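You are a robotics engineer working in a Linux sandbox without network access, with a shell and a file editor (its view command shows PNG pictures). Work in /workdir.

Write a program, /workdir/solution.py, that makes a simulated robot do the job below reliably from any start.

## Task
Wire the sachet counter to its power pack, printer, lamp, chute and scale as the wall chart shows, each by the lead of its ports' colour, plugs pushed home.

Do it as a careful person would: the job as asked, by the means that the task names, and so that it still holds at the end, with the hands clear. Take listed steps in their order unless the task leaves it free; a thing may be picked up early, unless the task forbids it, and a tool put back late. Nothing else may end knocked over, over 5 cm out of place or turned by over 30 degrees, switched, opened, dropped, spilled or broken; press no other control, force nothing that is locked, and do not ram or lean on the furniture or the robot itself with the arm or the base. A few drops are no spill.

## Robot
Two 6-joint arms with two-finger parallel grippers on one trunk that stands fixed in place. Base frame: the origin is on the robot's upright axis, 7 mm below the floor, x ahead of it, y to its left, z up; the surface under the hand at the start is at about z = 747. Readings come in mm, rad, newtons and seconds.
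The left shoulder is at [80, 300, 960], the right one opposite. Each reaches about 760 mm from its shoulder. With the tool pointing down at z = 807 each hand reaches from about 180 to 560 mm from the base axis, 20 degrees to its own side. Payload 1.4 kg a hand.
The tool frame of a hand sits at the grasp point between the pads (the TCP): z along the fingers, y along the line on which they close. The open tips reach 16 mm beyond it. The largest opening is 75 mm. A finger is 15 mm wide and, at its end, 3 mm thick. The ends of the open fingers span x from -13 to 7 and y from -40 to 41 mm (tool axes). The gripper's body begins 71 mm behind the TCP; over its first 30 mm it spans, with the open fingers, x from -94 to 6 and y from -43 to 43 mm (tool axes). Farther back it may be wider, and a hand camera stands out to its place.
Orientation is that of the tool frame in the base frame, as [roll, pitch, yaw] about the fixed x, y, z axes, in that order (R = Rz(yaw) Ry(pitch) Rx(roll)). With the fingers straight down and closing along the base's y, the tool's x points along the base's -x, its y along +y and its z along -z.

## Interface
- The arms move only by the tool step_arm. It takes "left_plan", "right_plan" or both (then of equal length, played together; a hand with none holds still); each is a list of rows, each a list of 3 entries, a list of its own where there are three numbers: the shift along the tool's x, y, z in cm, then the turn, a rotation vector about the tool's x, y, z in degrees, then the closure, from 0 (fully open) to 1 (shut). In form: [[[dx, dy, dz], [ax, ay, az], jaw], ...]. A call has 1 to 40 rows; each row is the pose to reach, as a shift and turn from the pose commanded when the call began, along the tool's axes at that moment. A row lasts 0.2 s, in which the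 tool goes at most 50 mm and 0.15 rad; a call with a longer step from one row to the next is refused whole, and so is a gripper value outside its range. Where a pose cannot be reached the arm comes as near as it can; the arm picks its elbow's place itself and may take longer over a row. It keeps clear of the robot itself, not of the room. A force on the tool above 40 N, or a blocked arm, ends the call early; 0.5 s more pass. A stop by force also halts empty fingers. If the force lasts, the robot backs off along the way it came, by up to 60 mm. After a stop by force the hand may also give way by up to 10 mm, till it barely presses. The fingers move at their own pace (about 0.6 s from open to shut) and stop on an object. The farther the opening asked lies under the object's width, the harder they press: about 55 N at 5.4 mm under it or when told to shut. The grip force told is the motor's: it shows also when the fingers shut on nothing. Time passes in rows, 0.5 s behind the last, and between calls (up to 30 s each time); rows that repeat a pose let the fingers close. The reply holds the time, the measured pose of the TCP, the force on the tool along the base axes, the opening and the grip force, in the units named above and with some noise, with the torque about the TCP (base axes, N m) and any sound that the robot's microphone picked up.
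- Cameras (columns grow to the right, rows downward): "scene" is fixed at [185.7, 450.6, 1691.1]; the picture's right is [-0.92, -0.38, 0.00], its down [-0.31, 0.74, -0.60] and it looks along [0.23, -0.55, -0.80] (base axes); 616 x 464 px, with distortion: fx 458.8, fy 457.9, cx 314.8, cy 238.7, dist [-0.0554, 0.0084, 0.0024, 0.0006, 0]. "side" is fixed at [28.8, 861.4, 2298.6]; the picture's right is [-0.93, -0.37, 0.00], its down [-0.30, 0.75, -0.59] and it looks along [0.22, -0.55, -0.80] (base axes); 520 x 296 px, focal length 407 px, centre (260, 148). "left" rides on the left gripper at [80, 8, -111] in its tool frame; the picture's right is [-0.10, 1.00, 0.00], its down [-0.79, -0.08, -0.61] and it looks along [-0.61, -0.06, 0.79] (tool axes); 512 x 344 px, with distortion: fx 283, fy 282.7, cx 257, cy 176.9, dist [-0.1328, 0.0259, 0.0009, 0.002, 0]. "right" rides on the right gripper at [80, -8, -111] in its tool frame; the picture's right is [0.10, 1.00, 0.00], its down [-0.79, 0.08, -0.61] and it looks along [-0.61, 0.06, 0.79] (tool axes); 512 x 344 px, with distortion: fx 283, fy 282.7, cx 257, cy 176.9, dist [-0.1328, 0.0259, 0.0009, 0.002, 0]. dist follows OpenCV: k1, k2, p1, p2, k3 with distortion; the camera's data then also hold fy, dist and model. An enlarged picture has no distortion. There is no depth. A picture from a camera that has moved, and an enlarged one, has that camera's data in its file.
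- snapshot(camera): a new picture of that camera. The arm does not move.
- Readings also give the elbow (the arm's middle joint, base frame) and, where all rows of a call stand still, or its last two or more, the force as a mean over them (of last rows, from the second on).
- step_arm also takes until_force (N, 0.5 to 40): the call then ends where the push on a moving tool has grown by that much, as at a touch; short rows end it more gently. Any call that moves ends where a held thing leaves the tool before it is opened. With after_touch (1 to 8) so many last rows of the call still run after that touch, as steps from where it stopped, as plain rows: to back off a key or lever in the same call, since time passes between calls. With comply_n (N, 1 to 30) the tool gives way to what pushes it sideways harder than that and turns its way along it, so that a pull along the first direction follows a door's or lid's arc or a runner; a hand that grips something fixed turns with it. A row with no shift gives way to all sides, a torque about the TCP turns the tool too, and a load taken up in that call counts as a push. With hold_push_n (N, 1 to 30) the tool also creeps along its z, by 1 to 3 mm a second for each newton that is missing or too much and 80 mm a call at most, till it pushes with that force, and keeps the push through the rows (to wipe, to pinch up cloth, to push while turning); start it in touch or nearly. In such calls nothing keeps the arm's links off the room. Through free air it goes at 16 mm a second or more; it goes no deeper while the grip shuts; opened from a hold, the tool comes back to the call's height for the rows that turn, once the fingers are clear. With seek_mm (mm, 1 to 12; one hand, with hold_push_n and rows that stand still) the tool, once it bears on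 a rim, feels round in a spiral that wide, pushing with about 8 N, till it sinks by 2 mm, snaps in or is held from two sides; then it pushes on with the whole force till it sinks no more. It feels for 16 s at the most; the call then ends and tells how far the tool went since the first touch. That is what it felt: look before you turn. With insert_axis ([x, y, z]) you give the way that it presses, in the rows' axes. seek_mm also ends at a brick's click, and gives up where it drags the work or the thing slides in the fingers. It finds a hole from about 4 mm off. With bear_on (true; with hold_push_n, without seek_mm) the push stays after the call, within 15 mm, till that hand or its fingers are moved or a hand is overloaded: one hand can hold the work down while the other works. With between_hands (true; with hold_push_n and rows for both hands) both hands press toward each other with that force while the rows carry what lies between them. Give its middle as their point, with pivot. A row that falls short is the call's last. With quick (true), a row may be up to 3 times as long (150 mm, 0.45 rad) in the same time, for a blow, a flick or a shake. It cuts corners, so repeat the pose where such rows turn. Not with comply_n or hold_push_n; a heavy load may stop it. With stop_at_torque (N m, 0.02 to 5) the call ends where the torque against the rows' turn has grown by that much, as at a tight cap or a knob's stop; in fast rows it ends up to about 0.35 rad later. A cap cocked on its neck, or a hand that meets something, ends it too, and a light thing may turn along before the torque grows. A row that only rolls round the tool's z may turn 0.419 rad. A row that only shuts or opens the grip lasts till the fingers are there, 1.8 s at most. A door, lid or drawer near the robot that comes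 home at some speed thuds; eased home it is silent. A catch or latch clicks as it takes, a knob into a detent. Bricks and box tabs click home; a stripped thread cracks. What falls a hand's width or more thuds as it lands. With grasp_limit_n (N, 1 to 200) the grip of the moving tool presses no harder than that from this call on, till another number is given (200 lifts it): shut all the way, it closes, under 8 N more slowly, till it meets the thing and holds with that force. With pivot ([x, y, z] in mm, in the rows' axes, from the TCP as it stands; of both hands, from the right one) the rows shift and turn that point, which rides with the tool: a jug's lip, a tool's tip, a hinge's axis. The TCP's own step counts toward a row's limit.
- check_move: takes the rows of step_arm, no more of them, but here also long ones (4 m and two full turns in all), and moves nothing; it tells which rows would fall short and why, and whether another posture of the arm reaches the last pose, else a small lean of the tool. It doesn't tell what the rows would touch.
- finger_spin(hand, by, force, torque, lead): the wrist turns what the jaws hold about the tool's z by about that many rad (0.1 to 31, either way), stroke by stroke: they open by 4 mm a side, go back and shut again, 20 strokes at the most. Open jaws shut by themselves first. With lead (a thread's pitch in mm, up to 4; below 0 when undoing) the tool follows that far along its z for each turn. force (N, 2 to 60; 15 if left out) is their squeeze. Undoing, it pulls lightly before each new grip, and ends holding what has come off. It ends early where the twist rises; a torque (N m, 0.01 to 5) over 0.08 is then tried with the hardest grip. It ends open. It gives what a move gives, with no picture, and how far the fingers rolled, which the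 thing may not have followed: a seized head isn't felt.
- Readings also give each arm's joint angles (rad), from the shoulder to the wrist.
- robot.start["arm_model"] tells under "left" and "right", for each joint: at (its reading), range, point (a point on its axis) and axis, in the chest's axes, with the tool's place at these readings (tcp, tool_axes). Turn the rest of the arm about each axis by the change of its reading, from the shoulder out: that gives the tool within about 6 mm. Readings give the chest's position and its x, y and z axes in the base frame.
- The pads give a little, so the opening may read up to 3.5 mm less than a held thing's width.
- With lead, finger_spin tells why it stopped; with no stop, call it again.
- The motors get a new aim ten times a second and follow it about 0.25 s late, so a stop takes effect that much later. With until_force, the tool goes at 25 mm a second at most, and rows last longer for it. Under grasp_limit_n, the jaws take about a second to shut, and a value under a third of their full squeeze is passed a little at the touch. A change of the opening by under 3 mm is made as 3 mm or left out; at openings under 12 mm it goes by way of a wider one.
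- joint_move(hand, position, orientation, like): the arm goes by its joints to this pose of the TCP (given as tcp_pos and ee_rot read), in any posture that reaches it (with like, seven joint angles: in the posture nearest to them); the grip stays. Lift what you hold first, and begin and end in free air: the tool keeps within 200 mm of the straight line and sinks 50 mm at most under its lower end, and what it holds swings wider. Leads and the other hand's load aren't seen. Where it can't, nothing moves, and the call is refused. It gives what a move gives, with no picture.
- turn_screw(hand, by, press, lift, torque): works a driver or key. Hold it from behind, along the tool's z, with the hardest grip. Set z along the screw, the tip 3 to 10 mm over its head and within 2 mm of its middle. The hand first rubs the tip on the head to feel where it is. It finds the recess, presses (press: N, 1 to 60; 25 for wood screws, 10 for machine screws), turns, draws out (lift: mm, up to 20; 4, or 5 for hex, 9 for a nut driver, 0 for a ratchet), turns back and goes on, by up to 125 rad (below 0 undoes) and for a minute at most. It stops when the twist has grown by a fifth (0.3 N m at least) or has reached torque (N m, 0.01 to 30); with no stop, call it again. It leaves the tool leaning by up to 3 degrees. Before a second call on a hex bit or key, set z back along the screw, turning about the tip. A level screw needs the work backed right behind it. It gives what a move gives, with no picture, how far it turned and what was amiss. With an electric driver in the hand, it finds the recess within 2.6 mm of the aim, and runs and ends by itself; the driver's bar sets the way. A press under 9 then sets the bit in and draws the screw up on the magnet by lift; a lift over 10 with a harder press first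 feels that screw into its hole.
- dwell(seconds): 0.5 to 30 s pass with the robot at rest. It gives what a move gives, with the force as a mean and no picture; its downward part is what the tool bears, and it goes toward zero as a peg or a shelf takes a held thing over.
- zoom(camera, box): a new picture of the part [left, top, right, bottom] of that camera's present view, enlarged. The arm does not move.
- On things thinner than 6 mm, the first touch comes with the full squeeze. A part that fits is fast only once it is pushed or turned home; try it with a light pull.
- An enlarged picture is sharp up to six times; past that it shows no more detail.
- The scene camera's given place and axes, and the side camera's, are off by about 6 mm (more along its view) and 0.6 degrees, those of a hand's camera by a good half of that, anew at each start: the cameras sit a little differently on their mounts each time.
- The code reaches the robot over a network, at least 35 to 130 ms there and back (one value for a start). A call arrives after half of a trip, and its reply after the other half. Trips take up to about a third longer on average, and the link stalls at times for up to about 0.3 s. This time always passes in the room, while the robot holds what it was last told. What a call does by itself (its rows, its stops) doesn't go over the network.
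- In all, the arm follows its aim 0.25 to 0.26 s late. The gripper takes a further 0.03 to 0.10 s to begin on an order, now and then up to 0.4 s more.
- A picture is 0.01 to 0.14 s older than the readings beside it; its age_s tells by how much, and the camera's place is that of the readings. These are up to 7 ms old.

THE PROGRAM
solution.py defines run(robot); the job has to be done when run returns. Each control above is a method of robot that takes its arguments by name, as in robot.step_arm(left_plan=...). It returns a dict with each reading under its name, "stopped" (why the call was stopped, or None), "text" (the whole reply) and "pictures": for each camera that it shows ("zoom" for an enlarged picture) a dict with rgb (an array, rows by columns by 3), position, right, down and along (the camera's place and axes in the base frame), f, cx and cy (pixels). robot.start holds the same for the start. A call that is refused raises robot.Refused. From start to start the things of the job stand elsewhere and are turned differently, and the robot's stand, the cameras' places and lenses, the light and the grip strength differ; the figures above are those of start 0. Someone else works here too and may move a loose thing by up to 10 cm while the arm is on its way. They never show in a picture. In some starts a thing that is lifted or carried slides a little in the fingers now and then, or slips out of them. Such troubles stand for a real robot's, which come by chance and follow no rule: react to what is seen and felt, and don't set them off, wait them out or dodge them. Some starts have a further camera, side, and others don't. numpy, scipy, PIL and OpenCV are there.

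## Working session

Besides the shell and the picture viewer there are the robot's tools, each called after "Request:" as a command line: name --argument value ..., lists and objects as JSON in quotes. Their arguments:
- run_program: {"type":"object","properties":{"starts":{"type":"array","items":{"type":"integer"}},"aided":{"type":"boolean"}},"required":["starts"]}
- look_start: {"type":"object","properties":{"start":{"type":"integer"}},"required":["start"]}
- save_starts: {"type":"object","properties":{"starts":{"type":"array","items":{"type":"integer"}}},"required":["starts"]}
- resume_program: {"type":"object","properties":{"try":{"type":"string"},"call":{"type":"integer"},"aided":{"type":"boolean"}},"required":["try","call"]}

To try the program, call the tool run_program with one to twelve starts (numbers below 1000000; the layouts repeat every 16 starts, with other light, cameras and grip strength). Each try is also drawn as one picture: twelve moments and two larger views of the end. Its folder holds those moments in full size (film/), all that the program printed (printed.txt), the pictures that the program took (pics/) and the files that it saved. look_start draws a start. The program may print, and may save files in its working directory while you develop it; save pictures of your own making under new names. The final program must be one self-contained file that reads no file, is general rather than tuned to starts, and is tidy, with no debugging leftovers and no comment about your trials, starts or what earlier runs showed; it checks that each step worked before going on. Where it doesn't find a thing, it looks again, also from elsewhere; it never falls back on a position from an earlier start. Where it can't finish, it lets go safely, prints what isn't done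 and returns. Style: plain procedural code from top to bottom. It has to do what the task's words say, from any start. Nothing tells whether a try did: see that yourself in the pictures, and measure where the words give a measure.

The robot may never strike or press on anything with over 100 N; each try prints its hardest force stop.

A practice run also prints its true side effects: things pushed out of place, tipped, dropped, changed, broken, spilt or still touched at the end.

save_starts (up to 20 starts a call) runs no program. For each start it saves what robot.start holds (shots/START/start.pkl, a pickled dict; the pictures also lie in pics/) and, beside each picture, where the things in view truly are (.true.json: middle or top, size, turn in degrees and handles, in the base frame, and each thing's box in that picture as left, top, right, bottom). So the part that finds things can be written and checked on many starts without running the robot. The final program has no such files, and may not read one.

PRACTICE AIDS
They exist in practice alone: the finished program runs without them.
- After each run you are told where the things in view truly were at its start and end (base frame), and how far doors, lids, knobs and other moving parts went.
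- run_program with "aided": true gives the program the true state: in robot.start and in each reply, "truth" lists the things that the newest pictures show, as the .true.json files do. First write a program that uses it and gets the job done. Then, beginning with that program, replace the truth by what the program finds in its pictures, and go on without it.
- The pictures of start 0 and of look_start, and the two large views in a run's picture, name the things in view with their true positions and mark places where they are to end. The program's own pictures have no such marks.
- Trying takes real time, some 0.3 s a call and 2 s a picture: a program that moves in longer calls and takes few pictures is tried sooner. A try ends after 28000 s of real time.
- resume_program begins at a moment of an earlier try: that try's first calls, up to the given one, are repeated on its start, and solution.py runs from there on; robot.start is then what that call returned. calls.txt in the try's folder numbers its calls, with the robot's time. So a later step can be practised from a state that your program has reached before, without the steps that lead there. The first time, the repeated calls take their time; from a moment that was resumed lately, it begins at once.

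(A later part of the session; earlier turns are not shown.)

```bash
cd /workdir && cat src/a_base.py src/b_cal.py
```

```text
"""Wires the sachet counter to its five devices, each by the lead of its ports' colour.

Lengths are in mm. Most poses are given in the bench frame: its origin is the counter's middle
port, x points into the devices, y to the left and z up. The joint readings are some degrees
off, so both arms are first calibrated against the port plates, and every grasp and every
insertion is then guided by the hand's own camera.
"""
import itertools

import cv2
import numpy as np
from scipy.interpolate import NearestNDInterpolator
from scipy.ndimage import uniform_filter
from scipy.optimize import least_squares
from scipy.sparse.csgraph import dijkstra
from scipy.spatial import cKDTree
from scipy.spatial.distance import cdist
from scipy.spatial.transform import Rotation
from scipy.special import ndtr

# The robot.
SIDE = {"left": 1.0, "right": -1.0}
UPPER_ARM, FOREARM, WRIST_LINK, FOREARM_BEND = 264.0, 252.24, 74.0, 0.24017
WRIST = np.array([-44.0, 0.0, -166.3])
JOINT_MIN = np.array([-2.583, -1.535, 0.45, -1.535, 0.035, -2.059])
JOINT_MAX = np.array([3.019, 2.059, 3.054, 1.535, 3.106, 2.059])
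FRICTION = np.array([0.0045, 0.013, 0.011, 0.012, 0.009, 0.008])  # lag of each joint, rad
STIFFNESS = np.array([80.0, 80.0, 80.0, 10.0, 10.0, 10.0]) * 1000  # of each joint, N mm / rad
GIVE = np.array([0.15, 0.07, 0.07, 0.02, 0.02, 0.02])  # the share of that bending which the readings miss
STRAIN = 0.42  # a joint that stays farther from its aim counts as blocked, rad
OPEN, EMPTY = 75.0, 0.6
FINGER_TIP = (6.0, 1.85, 15.6)  # x, y beyond the pad, z
FINGER = [(16, -5, 3), (-3, -26, 8), (-30, -58, 20), (-50, -94, 28), (-65, -94, 28)]  # z, x, thickness
TRUNK_FRONT, TRUNK_MIDDLE, TRUNK_HALF = 156.0, 821.0, 37.0  # the shelf that carries the arms
WIDE = (40, 0, 472, 290)

# The devices.
COLOURS = ["black", "white", "yellow", "red", "blue"]  # the chart's order, left to right on the counter
DEVICES = ["power pack", "printer", "lamp", "chute", "scale"]
PORT_PITCH = 50.0
PLATE = 14.35  # half the side of a port's plate
HOLE = {"black": (3.7, 3.7, 3.7), "white": (7.0, 3.15, 0.3), "yellow": (2.6, 2.6, 2.6),
        "red": (2.6, 2.6, 2.6), "blue": (6.8, 5.0, 0.3)}  # half width, half height, corner radius
HUE = {"yellow": 47, "red": 2, "blue": 222}
TABLE = -40.0
WEIGHTS = (-40.0, 42.0)  # the check weights stand beyond this x, and this far left of the power pack's port
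MAP_CORNER = np.array([-310.0, -540.0])

# The plugs, in a frame at the middle of the body with x towards the pin.
BODY, BOOT, RADIUS, CORNER, BOOT_RADII = 14.0, 10.0, 6.5, 2.0, (2.8, 4.1)
PIN_SECTION = {"black": (2.75, 2.75, 2.75), "white": (6.1, 2.25, 0.3), "yellow": (1.75, 1.75, 1.75),
               "red": (1.75, 1.75, 1.75), "blue": (5.9, 4.1, 0.3)}
PIN = {"black": 10.0, "white": 9.0, "yellow": 14.0, "red": 14.0, "blue": 13.0}
WIDTH = {"black": 13.0, "white": 17.0, "yellow": 13.0, "red": 13.0, "blue": 17.0}
CONTRAST = {"black": 1.0, "white": 0.32, "yellow": 1.1, "red": 1.0, "blue": 0.8}  # against the table, as a log ratio
CORD = 2.0  # radius
LEAD = 425.0  # from plug to plug
HANG = 190.0  # the length over which a plugged cord comes down to the table
STEP = 5.0
SPRING, SET, PLUG_DRAG = 6000.0, 0.7, 13.0  # a cord's stiffness, the share of its bends that stays, a plug's friction
LEAN = 42.0  # the hand's pitch for plugging in: less, and it meets the counter; more, the table
TIPS = np.array([2.0, 0.0, 14.0])
KNUCKLE = np.array([-92.0, 0.0, -71.0])  # the part of the hand that comes nearest to the counter
LIFT = 62.0
TIP = 1.15  # how far a flat plug that stands on its edge is rolled, rad
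MOVES = 60  # at most
PUSHES = [(5, 0), (9, 0), (13, 0), (17, 0), (20, 0), (20, 0.045), (20, -0.045), (21, 0), (22, 0), (27, 0)]  # N, lean in rad
OUT_AFTER_SNAP, OUT_AFTER_POP = 5.0, 1.8  # how far out a plug that is home may seem; less once some plug was heard to come out
SKEWS = (0, 12, -12, 24, -24)  # how far the hand may be turned from a plug, which the closing fingers bring into line
TILTS = [(0, 0), (15, 0), (-15, 0), (30, 0), (0, 12), (0, -12), (0, 22), (0, -22), (20, 22), (20, -22)]  # pitch, roll

# The calibration vector: the bench's yaw and place, each port's y and, for each hand, six
# joint offsets, the turn of its camera and the play of its first joint.
PORT_Y = 4
HAND_AT = {"left": 14, "right": 24}
PRIOR = np.r_[0.5, [200.0] * 3, [0.01] * 5, [4.0] * 5, ([0.04] * 6 + [0.004] * 3 + [0.002]) * 2]

# What is known about this run:
#   robot, reply            the robot and its last readings
#   cal, doubt, found       the calibration, its covariance, and the ports whose places are known
#   lens, given mount       for each hand, its camera's data and its place as told; mount: as measured
#   aim, opening, stopped   for each hand, what was last commanded; the hands that did not get there
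#   trail, slack            how far the joints trail their aims; where the first one stands in its play
#   plugged, snapped        the ports that hold a plug; those where it was heard to snap, with a tolerance
#   snaps, suspect          the snaps heard in this push; the ports to look at since a plug was heard to come out
#   on edge, sighted        the ports whose flat plugs stand on edge; the plugs last seen from close by
#   tried, surveys, idle    the moves tried; the count of surveys, and of the last ones that gave no move
#   edge, spots, handy      the table's front edge; places for a plug, and how well each hand gets at them
S = {}


class Trouble(Exception):
    """A step did not work."""


# ---------------------------------------------------------------- geometry

def turn(axis, angle):
    c, s = np.cos(angle), np.sin(angle)
    return np.array({"x": [[1, 0, 0], [0, c, -s], [0, s, c]],
                     "y": [[c, 0, s], [0, 1, 0], [-s, 0, c]],
                     "z": [[c, -s, 0], [s, c, 0], [0, 0, 1]]}[axis])


def pose(rotation, place):
    T = np.eye(4)
    T[:3, :3], T[:3, 3] = rotation, place
    return T


def inv(T):
    return pose(T[:3, :3].T, -T[:3, :3].T @ T[:3, 3])


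def apply(T, points):
    return np.asarray(points) @ T[:3, :3].T + T[:3, 3]


def nudge(T, step):
    """T turned about its own origin by step[:3] and shifted by step[3:]."""
    return pose(cv2.Rodrigues(np.array(step[:3], float))[0] @ T[:3, :3], T[:3, 3] + step[3:])


def gap(T, start):
    """The nudge that takes start to T."""
    return np.r_[Rotation.from_matrix(T[:3, :3] @ start[:3, :3].T).as_rotvec(), T[:3, 3] - start[:3, 3]]


def shifted(T, x=0.0, y=0.0, z=0.0):
    return pose(T[:3, :3], T[:3, 3] + [x, y, z])


def tool(heading, pitch, place):
    """A tool pose; pitch is the forward lean of the fingers from straight down. Degrees."""
    return pose(turn("z", np.radians(heading)) @ turn("y", np.pi - np.radians(pitch)), place)


def wrap(degrees):
    return (degrees + 180) % 360 - 180


def bearing(vectors):
    return np.degrees(np.arctan2(vectors[..., 1], vectors[..., 0]))


def box_distance(y, z, half_y, half_z, radius):
    u, v = np.abs(y) - half_y + radius, np.abs(z) - half_z + radius
    return np.hypot(np.maximum(u, 0), np.maximum(v, 0)) + np.minimum(np.maximum(u, v), 0) - radius


# ---------------------------------------------------------------- the arms

def forward(hand, q):
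    s = SIDE[hand]
    swing = turn("z", -s * q[0])
    angles = np.array([q[1], q[1] + q[2] - FOREARM_BEND, q[1] + q[2] + q[3]])
    links = np.array([UPPER_ARM, FOREARM, WRIST_LINK])
    wrist = swing @ [20 + links @ np.sin(angles), 0, links @ np.cos(angles)]
    R = swing @ turn("y", angles[2]) @ turn("x", -s * (q[4] - np.pi / 2)) @ turn("z", -s * q[5])
    return pose(R, wrist + [60, 300 * s, 960] - R @ WRIST)


def inverse(hand, T):
    """The joint angles for a base-frame pose; beyond the reach, the elbow comes out straight."""
    s = SIDE[hand]
    wrist = apply(T, WRIST) - [60, 300 * s, 960]
    swing = np.arctan2(wrist[1], wrist[0])
    R = turn("z", -swing) @ T[:3, :3]
    lean = np.arctan2(R[0, 2], R[2, 2]) % (2 * np.pi)
    x = np.hypot(wrist[0], wrist[1]) - 20 - WRIST_LINK * np.sin(lean)
    z = wrist[2] - WRIST_LINK * np.cos(lean)
    bend = np.arccos(np.clip((x * x + z * z - UPPER_ARM ** 2 - FOREARM ** 2) / (2 * UPPER_ARM * FOREARM), -1, 1))
    upper = np.arctan2(x, z) - np.arctan2(FOREARM * np.sin(bend), UPPER_ARM + FOREARM * np.cos(bend))
    return np.array([-s * swing, upper, bend + FOREARM_BEND, lean - upper - bend - FOREARM_BEND,
                     np.pi / 2 + s * np.arcsin(R[1, 2]), -s * np.arctan2(R[1, 0], R[1, 1])])


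def joint_room(q):
    return min((q - JOINT_MIN).min(), (JOINT_MAX - q).min())


def read_pose(hand):
    reply = S["reply"]
    return pose(Rotation.from_euler("xyz", reply[hand + "_ee_rot"]).as_matrix(), reply[hand + "_tcp_pos"])


def read_joints(hand):
    return inverse(hand, read_pose(hand))


def bench_in_base(cal):
    return pose(turn("z", cal[0]), cal[1:4])


def sag(q):
    """How far the arm's own weight bends it beyond the readings."""
    upper, fore, lean = q[1], q[1] + q[2] - FOREARM_BEND, q[1] + q[2] + q[3]
    wrist = np.sin(lean) * (1 + np.sin(q[4])) / 2 - 0.2 * np.cos(lean)
    elbow = 0.3 * wrist + np.sin(fore)
    return np.array([0, 0.0055 * (elbow + 1.5 * np.sin(upper)), 0.0055 * elbow, 0.008 * wrist, 0, 0])


def true_pose(hand, q, cal=None, slack=0.0):
    """Where the tool is in the bench frame when the joints read q."""
    cal = S["cal"] if cal is None else cal
    own = cal[HAND_AT[hand]:]
    q = q + own[:6] + sag(q)
    q[0] -= own[9] * slack
    return inv(bench_in_base(cal)) @ forward(hand, q)


def joints_for(hand, T):
    """The readings at which the tool is at the bench-frame pose T."""
    q = inverse(hand, bench_in_base(S["cal"]) @ T) - S["cal"][HAND_AT[hand]:][:6]
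    return q - sag(q)


def slopes(hand, q, point):
    """How the tool turns, and how a point of it moves, with each joint."""
    offset = pose(np.eye(3), point)
    T = true_pose(hand, q) @ offset
    return np.array([gap(true_pose(hand, q + 1e-5 * step) @ offset, T) / 1e-5 for step in np.eye(6)]).T


def here(hand):
    q = read_joints(hand)
    lag = S["aim"][hand] - q
    return true_pose(hand, q - GIVE * (lag - np.clip(lag, -FRICTION, FRICTION)), slack=S["slack"][hand])


def camera_mount(hand, cal=None):
    """The camera in the tool frame."""
    own = (S["cal"] if cal is None else cal)[HAND_AT[hand]:]
    R, tip = cv2.Rodrigues(own[6:9].copy())[0], np.array([FINGER_TIP[0], 0, FINGER_TIP[2]])
    return pose(R, tip - R @ tip) @ S["mount"][hand]


def take_reply(reply):
    before = {hand: read_joints(hand)[0] for hand in SIDE}
    S["reply"] = reply
    S["snaps"] += "snap" in reply["text"]
    if "pop" in reply["text"]:
        S["snapped"], S["suspect"] = dict.fromkeys(S["snapped"], OUT_AFTER_POP), list(S["plugged"])
    for hand in SIDE:
        moved = read_joints(hand)[0] - before[hand]
        S["slack"][hand] = np.clip(S["slack"][hand] + moved / 0.003, -1, 1)
    dev_reply(reply)  # DEV


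def rows_for(hand, path):
    start, rows, spin = inv(forward(hand, S["aim"][hand])), [], np.zeros(3)
    for q in path:
        step = gap(start @ forward(hand, q), np.eye(4))
        spin = step[:3] if step[:3] @ spin > -1 else step[:3] * (1 - 2 * np.pi / np.linalg.norm(step[:3]))
        rows.append([list(step[3:] / 10), list(np.degrees(spin)), 1 - S["opening"][hand] / OPEN])
    return rows


def play(hand, path):
    """Sends the arm through a list of joint aims; tells whether it went through them all."""
    for first in range(0, len(path), 20):
        part = path[first:first + 20]
        reply = S["robot"].step_arm(**{hand + "_plan": rows_for(hand, part)})
        S["aim"][hand] = part[-1]
        take_reply(reply)
        if S["reply"]["stopped"] or "out of reach" in S["reply"]["text"]:
            S["aim"][hand] = read_joints(hand)
            S["stopped"].add(hand)
            return False
    return True


def go(hand, path):
    if min(joint_room(q) for q in path) < -0.01 or not play(hand, path):
        raise Trouble("the %s arm did not get through" % hand)


def between(hand, q0, q1, mm=25.0, rad=0.11):
    """Rows from q0 to q1, straight in the joints."""
    count = 1
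    while True:
        path = [q0 + (q1 - q0) * k / count for k in range(count + 1)]
        poses = [forward(hand, q) for q in path]
        steps = np.array([gap(b, a) for a, b in zip(poses, poses[1:])])
        excess = max(np.linalg.norm(steps[:, 3:], axis=1).max() / mm, np.linalg.norm(steps[:, :3], axis=1).max() / rad)
        if excess <= 1:
            return path[1:]
        count = int(count * excess) + 1


def straight(hand, start, goal, mm=25.0, rad=0.11):
    """Rows along a straight line between two bench-frame poses."""
    step = gap(goal, start)
    count = int(max(np.linalg.norm(step[3:]) / mm, np.linalg.norm(step[:3]) / rad)) + 1
    return [joints_for(hand, nudge(start, step * k / count)) for k in range(1, count + 1)]


def glide(hand, goal, mm=25.0):
    go(hand, straight(hand, true_pose(hand, S["aim"][hand]), goal, mm))


def steer(hand, goal, point):
    """One move of a point of the tool to a nearby pose.

    A joint sticks until its aim is well ahead and then jumps, so each one either stays or makes
    at least that jump. How far the joints trail their aims is learnt on the way.
    """
    q, offset, weight = read_joints(hand), pose(np.eye(3), point), np.array([45, 45, 45, 1, 1, 1])
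    J, miss = weight[:, None] * slopes(hand, q, point), weight * gap(goal @ offset, here(hand) @ offset)
    scatter = (0.25 * FRICTION * np.linalg.norm(J, axis=0)) ** 2
    options = []
    for moving in list(itertools.product((0, 1), repeat=6))[1:]:
        step = np.linalg.lstsq(J * moving, miss, rcond=None)[0]
        options.append(np.sign(step) * np.maximum(np.abs(step), 0.7 * FRICTION) * moving)
    step = min(options, key=lambda step: np.sum((J @ step - miss) ** 2) + scatter @ (step != 0))
    sides, trail = ((step > 0).astype(int), np.arange(6)), S["trail"][hand]
    aim = q + step + np.sign(step) * trail[sides]
    go(hand, between(hand, S["aim"][hand], aim, max(4.0, np.linalg.norm(miss[3:]) / 5)))
    lag = np.clip((aim - read_joints(hand)) * np.sign(step), 0.3 * FRICTION, 2.2 * FRICTION)
    dev_print("    steer", (step * 1000).round(), ((read_joints(hand) - q) * 1000).round(), gap(here(hand) @ offset, goal @ offset) * [57, 57, 57, 1, 1, 1])  # DEV
    return sides, (lag - trail[sides]) * (step != 0)


def settle(hand, goal, point, within, tries=5):
    """Brings a point of the tool to its place in a nearby pose, in free air."""
    for _ in range(tries):
        if np.linalg.norm((apply(goal, point) - apply(here(hand), point)) / within) < 1:
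            break
        sides, surprise = steer(hand, goal, point)
        S["trail"][hand][sides] += 0.3 * surprise


def press(hand, T, point, force, rows=2):
    """Strains the joints so that the tool keeps the pose T while a point of it presses with a force, in N."""
    q = joints_for(hand, T)
    strain = (1 + GIVE) * (slopes(hand, q, point)[3:].T @ force) / STIFFNESS
< truncated lines 337-442 >
...g(np.maximum(np.maximum(r, g), b))
    return {"red": r - g, "blue": b - (r + 2 * g) / 3, "yellow": np.minimum(r, g) - b}[colour] / mean


# ---------------------------------------------------------------- calibration

def find_finger_tips(view, brightness, mount, opening):
    y, z = np.meshgrid(np.arange(-20, 20, 0.125), np.arange(-32, 28, 0.125))
    ky, kz = np.meshgrid(np.arange(-40, 41) * 0.125, np.arange(-40, 41) * 0.125)
    inside = ((np.abs(ky) < 0.5) & (kz < -0.9)).astype(np.uint8)
    outside = ((np.abs(np.hypot(ky, kz + 1) - 3.2) < 0.3) & (kz > -1.5)).astype(np.uint8)
    tips = []
    for s in (-1, 1):
        grid = np.dstack([0 * y + FINGER_TIP[0], s * (opening / 2 + FINGER_TIP[1] + y), FINGER_TIP[2] + z])
        pixels = project(view, mount, grid)
        patch = cv2.GaussianBlur(sample(brightness, pixels), (0, 0), 1.2)
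        light, dark = cv2.erode(patch, outside, borderValue=0), cv2.dilate(patch, inside, borderValue=255)
        at = np.unravel_index(np.argmax(light - dark), patch.shape)
        if light[at] < 1.3 * dark[at]:
            return None
        tip = (np.abs(y - y[at]) < 2.5) & (np.abs(z - z[at]) < 2.2) & (patch < (light[at] + dark[at]) / 2)
        end = np.nonzero(tip.sum(1) >= 5)[0].max()
        tips.append(pixels[end, round(np.nonzero(tip[end - 5:end])[1].mean())])
    return np.array(tips)


def calibrate_mount(hand):
    """Finds how the camera sits on the hand from where it sees the open fingertips."""
    given, pictures = S["given mount"][hand], []
    S["opening"][hand] = OPEN
    for y, pitch in ((300, 5), (220, 0), (260, 50), (330, 60), (180, 10)):
        goal = inverse(hand, tool(0, pitch, [280 + pitch, y * SIDE[hand], 950 + pitch]))
        play(hand, between(hand, S["aim"][hand], goal) + [goal])
        view = look(hand, (130, 62, 382, 232))
        pictures.append(view["image"].max(2) / np.percentile(view["image"], 80) * 120)
        opening = S["reply"][hand + "_width"]
        tips = find_finger_tips(view, np.max(pictures, 0), given, opening) if len(pictures) > 1 else None
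        if tips is not None:
            points = [[FINGER_TIP[0], s * (opening / 2 + FINGER_TIP[1]), FINGER_TIP[2]] for s in (-1, 1)]
            fit = least_squares(lambda x: np.r_[3 * (project(view, nudge(given, x), points) - tips).ravel(),
                                                x / [0.004, 0.004, 0.004, 4, 4, 4]], np.zeros(6), x_scale="jac")
            dev_print("mount", hand, fit.x, fit.cost)  # DEV
            if fit.cost < 15:
                S["mount"][hand] = nudge(given, fit.x)
                return
    raise Trouble("the %s camera does not show its fingertips" % hand)


def port_place(port, cal=None):
    """Ports 0 to 4 are the counter's, 5 to 9 those of the devices, both in the order of COLOURS."""
    return np.array([0.0, (S["cal"] if cal is None else cal)[PORT_Y + port], 0.0])


def match_plate(view, camera, place, colour, blur):
    """Compares the picture with a port's plate. Gives the normal equations for the camera's nudge."""
    sight = place - camera[:3, 3]
    depth = sight @ camera[:3, 2]
    if depth < 30 or sight[0] < 0.4 * np.linalg.norm(sight):
        return None
    pixel = depth / view["f"]
    step = max(0.3, 0.6 * pixel, 0.4 * blur)
    count = int((PLATE + 2.2 + blur) / step)
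    y, z = np.meshgrid(np.arange(-count, count + 1) * step, np.arange(-count, count + 1) * step)
    points = place + np.dstack([0 * y, y, z])
    pixels = project(view, camera, points)
    seen = sample(view["free"], pixels) > 0.99
    if seen.mean() < 0.2:
        return None
    patch = sample(view["image"], pixels)
    if blur:
        share = cv2.GaussianBlur(seen.astype(np.float32), (0, 0), blur / step)
        patch = cv2.GaussianBlur(patch * seen[..., None], (0, 0), blur / step) / np.maximum(share, 1e-3)[..., None]
    soft = np.sqrt(blur ** 2 + (0.9 * pixel) ** 2 + 0.2 ** 2)
    rim, hole = box_distance(y, z, PLATE, PLATE, 1.6) / soft, box_distance(y, z, *HOLE[colour]) / soft
    thin = min(1, 0.3 / soft)
    shapes = np.dstack([ndtr(-rim), thin * np.exp(-rim ** 2 / 2), ndtr(-hole), thin * np.exp(-hole ** 2 / 2)])
    along_z, along_y = (part[seen] for part in np.gradient(shapes, step, axis=(0, 1)))
    basis = np.dstack([shapes, 1 + 0 * y, y / 100, z / 100])[seen]
    patch, rays, weight = patch[seen], points[seen] - camera[:3, 3], np.ones(seen.sum())
    for _ in range(3):
        ridge = np.diag([1, 1, 1, 1, 0, 1, 1]) * 2e-4 * len(basis)
        solver = np.linalg.inv(basis.T @ (basis * weight[:, None]) + ridge) @ (basis.T * weight)
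        paints = solver @ patch
        rest = patch - basis @ paints
        error = np.linalg.norm(rest, axis=1)
        scale = max(3 * np.median(error), 0.15 * np.linalg.norm(paints[:4], axis=1).max(), 1.0)
        weight = 1 / (1 + (error / scale) ** 2) ** 2
    H, b = np.zeros((6, 6)), np.zeros(6)
    for channel in range(3):
        gy, gz = along_y @ paints[:4, channel], along_z @ paints[:4, channel]
        slope = np.c_[-(gy * rays[:, 1] + gz * rays[:, 2]) / rays[:, 0], gy, gz]
        J = np.c_[np.cross(rays, slope), slope]
        J -= basis @ (solver @ J)
        H += J.T @ (J * weight[:, None])
        b += J.T @ (weight * rest[:, channel])
    signal = (basis[:, :4] @ paints[:4]).var(0).sum()
    noise = (weight * error ** 2).sum() / weight.sum()
    trust = step ** 2 / ((noise + 4) * 12 * soft ** 2)
    trust /= 1 + trust * (H[4, 4] + H[5, 5]) / 2 * (0.08 + 0.1 * pixel) ** 2
    return {"H": H * trust, "b": b * trust, "quality": signal / (signal + np.mean(error ** 2)),
            "seen": seen.mean(), "paint": paints[0] + paints[4]}


def find_counter(view):
    """The camera's rough place in the bench frame, from the counter's three coloured plates."""
    hsv = cv2.cvtColor(cv2.GaussianBlur(view["image"], (0, 0), 0.8) / 255, cv2.COLOR_RGB2HSV)
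    blobs = []
    for hue in HUE.values():
        mask = (np.abs(wrap(hsv[..., 0] - hue)) < 22) & (hsv[..., 1] > 0.42) & (view["free"] > 0)
        outlines = cv2.findContours(mask.astype(np.uint8), cv2.RETR_EXTERNAL, cv2.CHAIN_APPROX_NONE)[0]
        solid = [cv2.moments(o) for o in outlines if cv2.contourArea(o) > max(50, 0.85 * cv2.contourArea(cv2.convexHull(o)))]
        blobs.append([(m["m10"] / m["m00"], m["m01"] / m["m00"], np.sqrt(m["m00"])) for m in solid])
    best, best_camera = 3.0, None
    for trio in map(np.array, itertools.product(*blobs)):
        pixels, spacing = trio[:, :2], np.linalg.norm(trio[0, :2] - trio[2, :2]) / 2
        if np.linalg.norm(pixels[1] - pixels.mean(0)) > 0.1 * spacing or not 1.3 < spacing / trio[1, 2] < 2.5:
            continue
        ray = np.r_[(pixels[0] - view["centre"]), view["f"]] * PORT_PITCH / spacing
        guess = pose(view["camera"][:3, :3], -view["camera"][:3, :3] @ ray)
        places, spread = [port_place(port) for port in (2, 3, 4)], np.array([0.1, 0.05, 0.2, 100, 100, 100])
        fit = least_squares(lambda x: np.r_[3 * (project(view, nudge(guess, x), places) - pixels).ravel(), x / spread],
                            np.zeros(6), x_scale="jac")
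        camera = nudge(guess, fit.x)
        for blur in (3, 2, 2, 1, 1, 0):
            plates = [match_plate(view, camera, port_place(port), COLOURS[port], blur) for port in range(blur > 1, 5)]
            plates = [plate for plate in plates if plate]
            H = np.diag(spread ** -2) + sum(plate["H"] for plate in plates)
            camera = nudge(camera, np.linalg.solve(H, sum(plate["b"] for plate in plates) - gap(camera, guess) / spread ** 2))
        quality = sum(plate["quality"] for plate in plates)
        if quality > best:
            best, best_camera = quality, camera
    return best_camera


def camera_slopes(view, cal):
    """How the view's camera moves with each entry of the calibration."""
    camera, slopes = view_camera(view, cal), np.zeros((6, len(cal)))
    for entry in [*range(4), *range(HAND_AT[view["hand"]], HAND_AT[view["hand"]] + 10)]:
        slopes[:, entry] = gap(view_camera(view, cal + 1e-5 * np.eye(len(cal))[entry]), camera) / 1e-5
    return slopes


def learn_camera(view, camera):
    """Takes a roughly known place of the camera into the calibration."""
    cal, noise = S["cal"], np.diag([0.01, 0.01, 0.01, 3.0, 3.0, 3.0]) ** 2
    for _ in range(4):
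        J = camera_slopes(view, cal)
        gain = S["doubt"] @ J.T @ np.linalg.inv(J @ S["doubt"] @ J.T + noise)
        cal = S["cal"] + gain @ (gap(camera, view_camera(view, cal)) + J @ (cal - S["cal"]))
    S["cal"], S["doubt"] = cal, S["doubt"] - gain @ J @ S["doubt"]
    view["camera"] = camera


def aim_at_plates(view, ports, reach=22):
    """Turns the view's camera so that the coloured plates fall roughly where they are seen."""
    y, z = np.meshgrid(np.arange(-reach - 19.0, reach + 20), np.arange(-reach - 19.0, reach + 20))
    total, used = np.zeros(y.shape), []
    for port in ports:
        pixels = project(view, view["camera"], port_place(port) + np.dstack([0 * y, y, z]))
        if COLOURS[port % 5] in HUE and sample(view["free"], pixels).mean() > 0.7:
            patch = np.clip(colourness(sample(view["image"], pixels), COLOURS[port % 5]), 0.2, 0.7)
            total += cv2.blur(patch, (27, 27)) - cv2.blur(patch, (39, 39))
            used.append(port_place(port))
    if used:
        row, column = np.unravel_index(np.argmax(total[19:-19, 19:-19]), (2 * reach + 1,) * 2)
        wanted = np.mean(used, 0) - view["camera"][:3, 3]
        seen = wanted + [0, column - reach, row - reach]
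        view["camera"] = nudge(view["camera"], np.r_[np.cross(seen, wanted) / (wanted @ wanted), 0, 0, 0])


def learn_plates(view):
    """Fits the view to the plates found so far and takes the result into the calibration."""
    size = len(PRIOR)
    prior = np.diag(np.r_[np.zeros(size), np.array([0.002, 0.004, 0.002, 0.5, 0.5, 0.7]) ** -2])
    prior[:size, :size] = np.linalg.inv(S["doubt"])
    J = np.c_[camera_slopes(view, S["cal"]), np.eye(6)]
    expected, camera, change = view_camera(view, S["cal"]), view["camera"], np.zeros(size + 6)
    for blur in (4, 3, 2, 1, 0, 0):
        H, b, good = prior.copy(), np.zeros(size + 6), 0
        for port in S["found"]:
            plate = match_plate(view, camera, port_place(port, S["cal"] + change[:size]), COLOURS[port % 5], blur)
            if plate and plate["seen"] > 0.5 and plate["quality"] > (0.3 if blur else 0.65) and (port % 5 or blur < 3):
                A, now = J.copy(), gap(camera, expected)
                A[4, PORT_Y + port] -= 1
                now[4] -= change[PORT_Y + port]
                H += A.T @ plate["H"] @ A
                b += A.T @ (plate["b"] + plate["H"] @ now)
                good += 1
        change = np.linalg.solve(H, b)
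        camera = nudge(expected, J @ change)
    dev_print("learn", view["hand"], good, round(change @ prior @ change, 1), J @ change * [57, 57, 57, 1, 1, 1])  # DEV
    if good < 2 or change @ prior @ change > 60:
        return False
    S["cal"], S["doubt"] = S["cal"] + change[:size], np.linalg.inv(H)[:size, :size]
    view["camera"] = camera
    return True


def find_device_ports(view):
    """Looks along the row, on both sides of the counter, for the plates that are still missing."""
    ys = np.arange(-520.0, 521.0)
    y, z = np.meshgrid(ys, np.arange(-18.0, 19.0))
    pixels = project(view, view["camera"], np.dstack([0 * y, y, z]))
    strip, free = sample(view["image"], pixels), sample(view["free"], pixels)
    usable = (cv2.blur(free, (37, 37))[18] > 0.97) & (np.abs(ys) > 2.7 * PORT_PITCH)
    usable &= np.abs(ys - view["camera"][1, 3]) < -0.9 * view["camera"][0, 3]
    for port in sorted(set(range(5, 10)) - set(S["found"])):
        colour = COLOURS[port - 5]
        measure = colourness(strip, colour)
        score = np.where(usable, (cv2.blur(measure, (27, 27)) - cv2.blur(measure, (37, 37)))[18], -1)
        if colour == "white":
            score = np.where(usable, (cv2.blur(measure, (23, 15)) - cv2.blur(measure, (13, 5)))[18], -1)
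        for _ in range(3):
            if score.max() <= 0:
                break
            place = np.array([0, ys[np.argmax(score)], 0])
            score[np.abs(ys - place[1]) < 15] = -1
            for blur in (2, 1, 1, 0, 0):
                plate = match_plate(view, view["camera"], place, colour, blur)
                if not plate:
                    break
                place[1:] -= np.linalg.solve(plate["H"][4:, 4:] + 0.1 * np.eye(2), plate["b"][4:])
            if plate and plate["quality"] > 0.75 and abs(place[2]) < 3 and name_colour(plate["paint"]) == colour:
                S["cal"][PORT_Y + port] = place[1]
                S["found"].append(port)
                dev_print("port", colour, place, plate["quality"])  # DEV
                break


def name_colour(rgb):
    hue, saturation, value = cv2.cvtColor(np.float32(np.clip(rgb, 1, 255) / 255)[None, None], cv2.COLOR_RGB2HSV)[0, 0]
    if saturation > 0.45 and value > 0.15:
        return min(HUE, key=lambda colour: abs(wrap(hue - HUE[colour])))
    return "white" if value > 0.35 else "black"


def view_row(hand, x, y, z, heading, pitch):
    """Learns from one more view of the row of ports, if the arm has room. y and heading count towards the hand's own side."""
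    goal = tool(heading * SIDE[hand], pitch, [x, y * SIDE[hand], z])
    if room_at(hand, goal, 10.0) >= 8:
        travel(hand, goal)
        view = look(hand)
        aim_at_plates(view, S["found"])
        if learn_plates(view):
            find_device_ports(view)


def calibrate_arm(hand):
    """Finds the counter, then looks at the row of ports from many sides."""
    s = SIDE[hand]
    S["opening"][hand] = 10.0
    for y, heading, pitch in ((90, 0, 45), (60, -25, 45), (160, 15, 45), (0, 0, 38), (120, -10, 52)):
        goal = inverse(hand, tool(heading * s, pitch, [330, y * s, 930]))
        play(hand, between(hand, S["aim"][hand], goal) + [goal])
        view = look(hand)
        camera = find_counter(view)
        if camera is not None:
            learn_camera(view, camera)
            if learn_plates(view):
                break
    else:
        raise Trouble("the %s camera does not find the counter" % hand)
    find_device_ports(view)
    tour = [(-130, -60, 90, 0, 40), (-75, -70, 50, 0, 52), (-130, -90, 75, 40, 40), (-130, 30, 75, 35, 30),
            (-75, 70, 50, 0, 52), (-130, 150, 75, -40, 45), (-130, 200, 80, 0, 45), (-75, 240, 50, 0, 52),
            (-130, 200, 75, 35, 45), (-140, 310, 90, -30, 30), (-130, 290, 80, 0, 45)]
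    for stop in tour:
        view_row(hand, *stop)


def find_missing_ports():
    """Looks again, from other places, for device ports that have not been seen yet."""
    for hand, x, y in itertools.product(SIDE, (-150, -110), (170, 220, 270, 320)):
        if len(S["found"]) < 10:
            make_way_for(hand)
            view_row(hand, x, y, 85, 10, 42)
    if len(S["found"]) < 10:
        raise Trouble("a device's port is nowhere to be seen")
```

```bash
cd /workdir && sed -n 330,360p src/a_base.py; sed -n 1,85p src/b_cal.py
```

```text
        S["trail"][hand][sides] += 0.3 * surprise


def press(hand, T, point, force, rows=2):
    """Strains the joints so that the tool keeps the pose T while a point of it presses with a force, in N."""
    q = joints_for(hand, T)
    strain = (1 + GIVE) * (slopes(hand, q, point)[3:].T @ force) / STIFFNESS
    aim = q + strain * STRAIN / max(STRAIN, np.abs(strain).max())
    return play(hand, between(hand, S["aim"][hand], aim, 18.0) + [aim] * rows)


def press_harder(hand, force):
    """Lets the robot itself raise the push towards the devices, beyond what strained joints may give."""
    forwards = true_pose(hand, S["aim"][hand])[0, :3]
    rows = rows_for(hand, [S["aim"][hand]] * 15)
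    take_reply(S["robot"].step_arm(**{hand + "_plan": rows}, hold_push_n=force, insert_axis=list(forwards)))
    if S["reply"]["stopped"]:
        S["aim"][hand] = read_joints(hand)
    S["stopped"].add(hand)


def felt_push(hand):
    return -(turn("z", -S["cal"][0]) @ S["reply"][hand + "_wrist_force"])[0]


def set_fingers(hand, opening):
    S["opening"][hand] = opening
    play(hand, [S["aim"][hand]] * 2)
    return S["reply"][hand + "_width"]


# ---------------------------------------------------------------- pictures

def project(view, camera, points):
    local = (np.asarray(points) - camera[:3, 3]) @ camera[:3, :3]
    return view["centre"] + view["f"] * local[..., :2] / np.maximum(local[..., 2:], 1.0)


def sample(image, pixels):
    pixels = np.clip(pixels, -1e4, 1e4).astype(np.float32)
    if pixels.ndim == 2:
        return cv2.remap(image, pixels[None], None, cv2.INTER_LINEAR)[0]
    return cv2.remap(image, pixels, None, cv2.INTER_LINEAR)


def disc(radius):
    return cv2.getStructuringElement(cv2.MORPH_ELLIPSE, (2 * int(radius) + 1,) * 2)


def cover(view, camera, solids, margin):
    """A mask of the pixels that lie within margin of any of these convex solids."""
    mask = np.zeros(view["image"].shape[:2], np.uint8)
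    for points in solids:
        depth = (np.asarray(points) - camera[:3, 3]) @ camera[:3, 2]
        if depth.min() > 10:
            hull = cv2.convexHull(np.round(project(view, camera, points)).astype(np.int32))
            cv2.fillConvexPoly(mask, hull, 1)
            cv2.polylines(mask, [hull], True, 1, 1 + int(2 * margin * view["f"] / depth.mean()))
    return mask


def finger_solids(opening):
    solids = [[[x, s * (opening / 2 + y), z] for z, front, thick in pair for x in (front, 6.5) for y in (0, thick)]
              for s in (-1, 1) for pair in zip(FINGER, FINGER[1:])]
    return solids + [list(itertools.product((-94, 6.5), (-45, 45), (-64, -100)))]


def look(hand, box=WIDE):
    """A picture from the hand's camera, with the camera's place in the bench frame."""
    picture = S["robot"].zoom(camera=hand, box=[int(edge) for edge in box])["pictures"]["zoom"]
    dev_picture(hand, picture)  # DEV
    return make_view(hand, picture)


def given_camera(picture):
    u, _, vt = np.linalg.svd(np.array([picture["right"], picture["down"], picture["along"]]).T)
    return pose(u @ vt, picture["position"])


def make_view(hand, picture):
    view = {"hand": hand, "image": picture["rgb"].astype(np.float32), "f": picture["f"],
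            "centre": np.array([picture["cx"], picture["cy"]]), "slack": S["slack"][hand],
            "q": inverse(hand, given_camera(picture) @ inv(S["given mount"][hand]))}
    view["camera"] = view_camera(view, S["cal"])
    fingers = cover(view, camera_mount(hand), finger_solids(S["reply"][hand + "_width"]), 1.2)
    view["free"] = (1 - fingers).astype(np.float32)
    return view


def view_camera(view, cal):
    return true_pose(view["hand"], view["q"], cal, view["slack"]) @ camera_mount(view["hand"], cal)


def look_at(hand, point, reach):
    """An enlarged picture that shows at least reach mm around a bench-frame point."""
    lens = S["lens"][hand]
    local = apply(inv(here(hand) @ camera_mount(hand)), point)
    ray = local[:2] / max(local[2], 1.0)
    middle = np.array([lens["cx"], lens["cy"]]) + lens["f"] * ray * (1 + lens["dist"][0] * min(ray @ ray, 1.0))
    size = np.array(lens["rgb"].shape[1::-1])
    half = size * min(0.5, lens["f"] * reach / max(local[2], 1.0) / size[1])
    middle = np.clip(middle, half, size - half)
    return look(hand, np.r_[middle - half, middle + half])


def colourness(image, colour):
    """A measure that is higher on things of this colour than around them."""
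    r, g, b = np.moveaxis(image + 8, -1, 0)
    mean = (r + g + b) / 3
    if colour == "white":
        return np.log(np.minimum(np.minimum(r, g), b))
    if colour == "black":
        return -np.log(np.maximum(np.maximum(r, g), b))
    return {"red": r - g, "blue": b - (r + 2 * g) / 3, "yellow": np.minimum(r, g) - b}[colour] / mean
```

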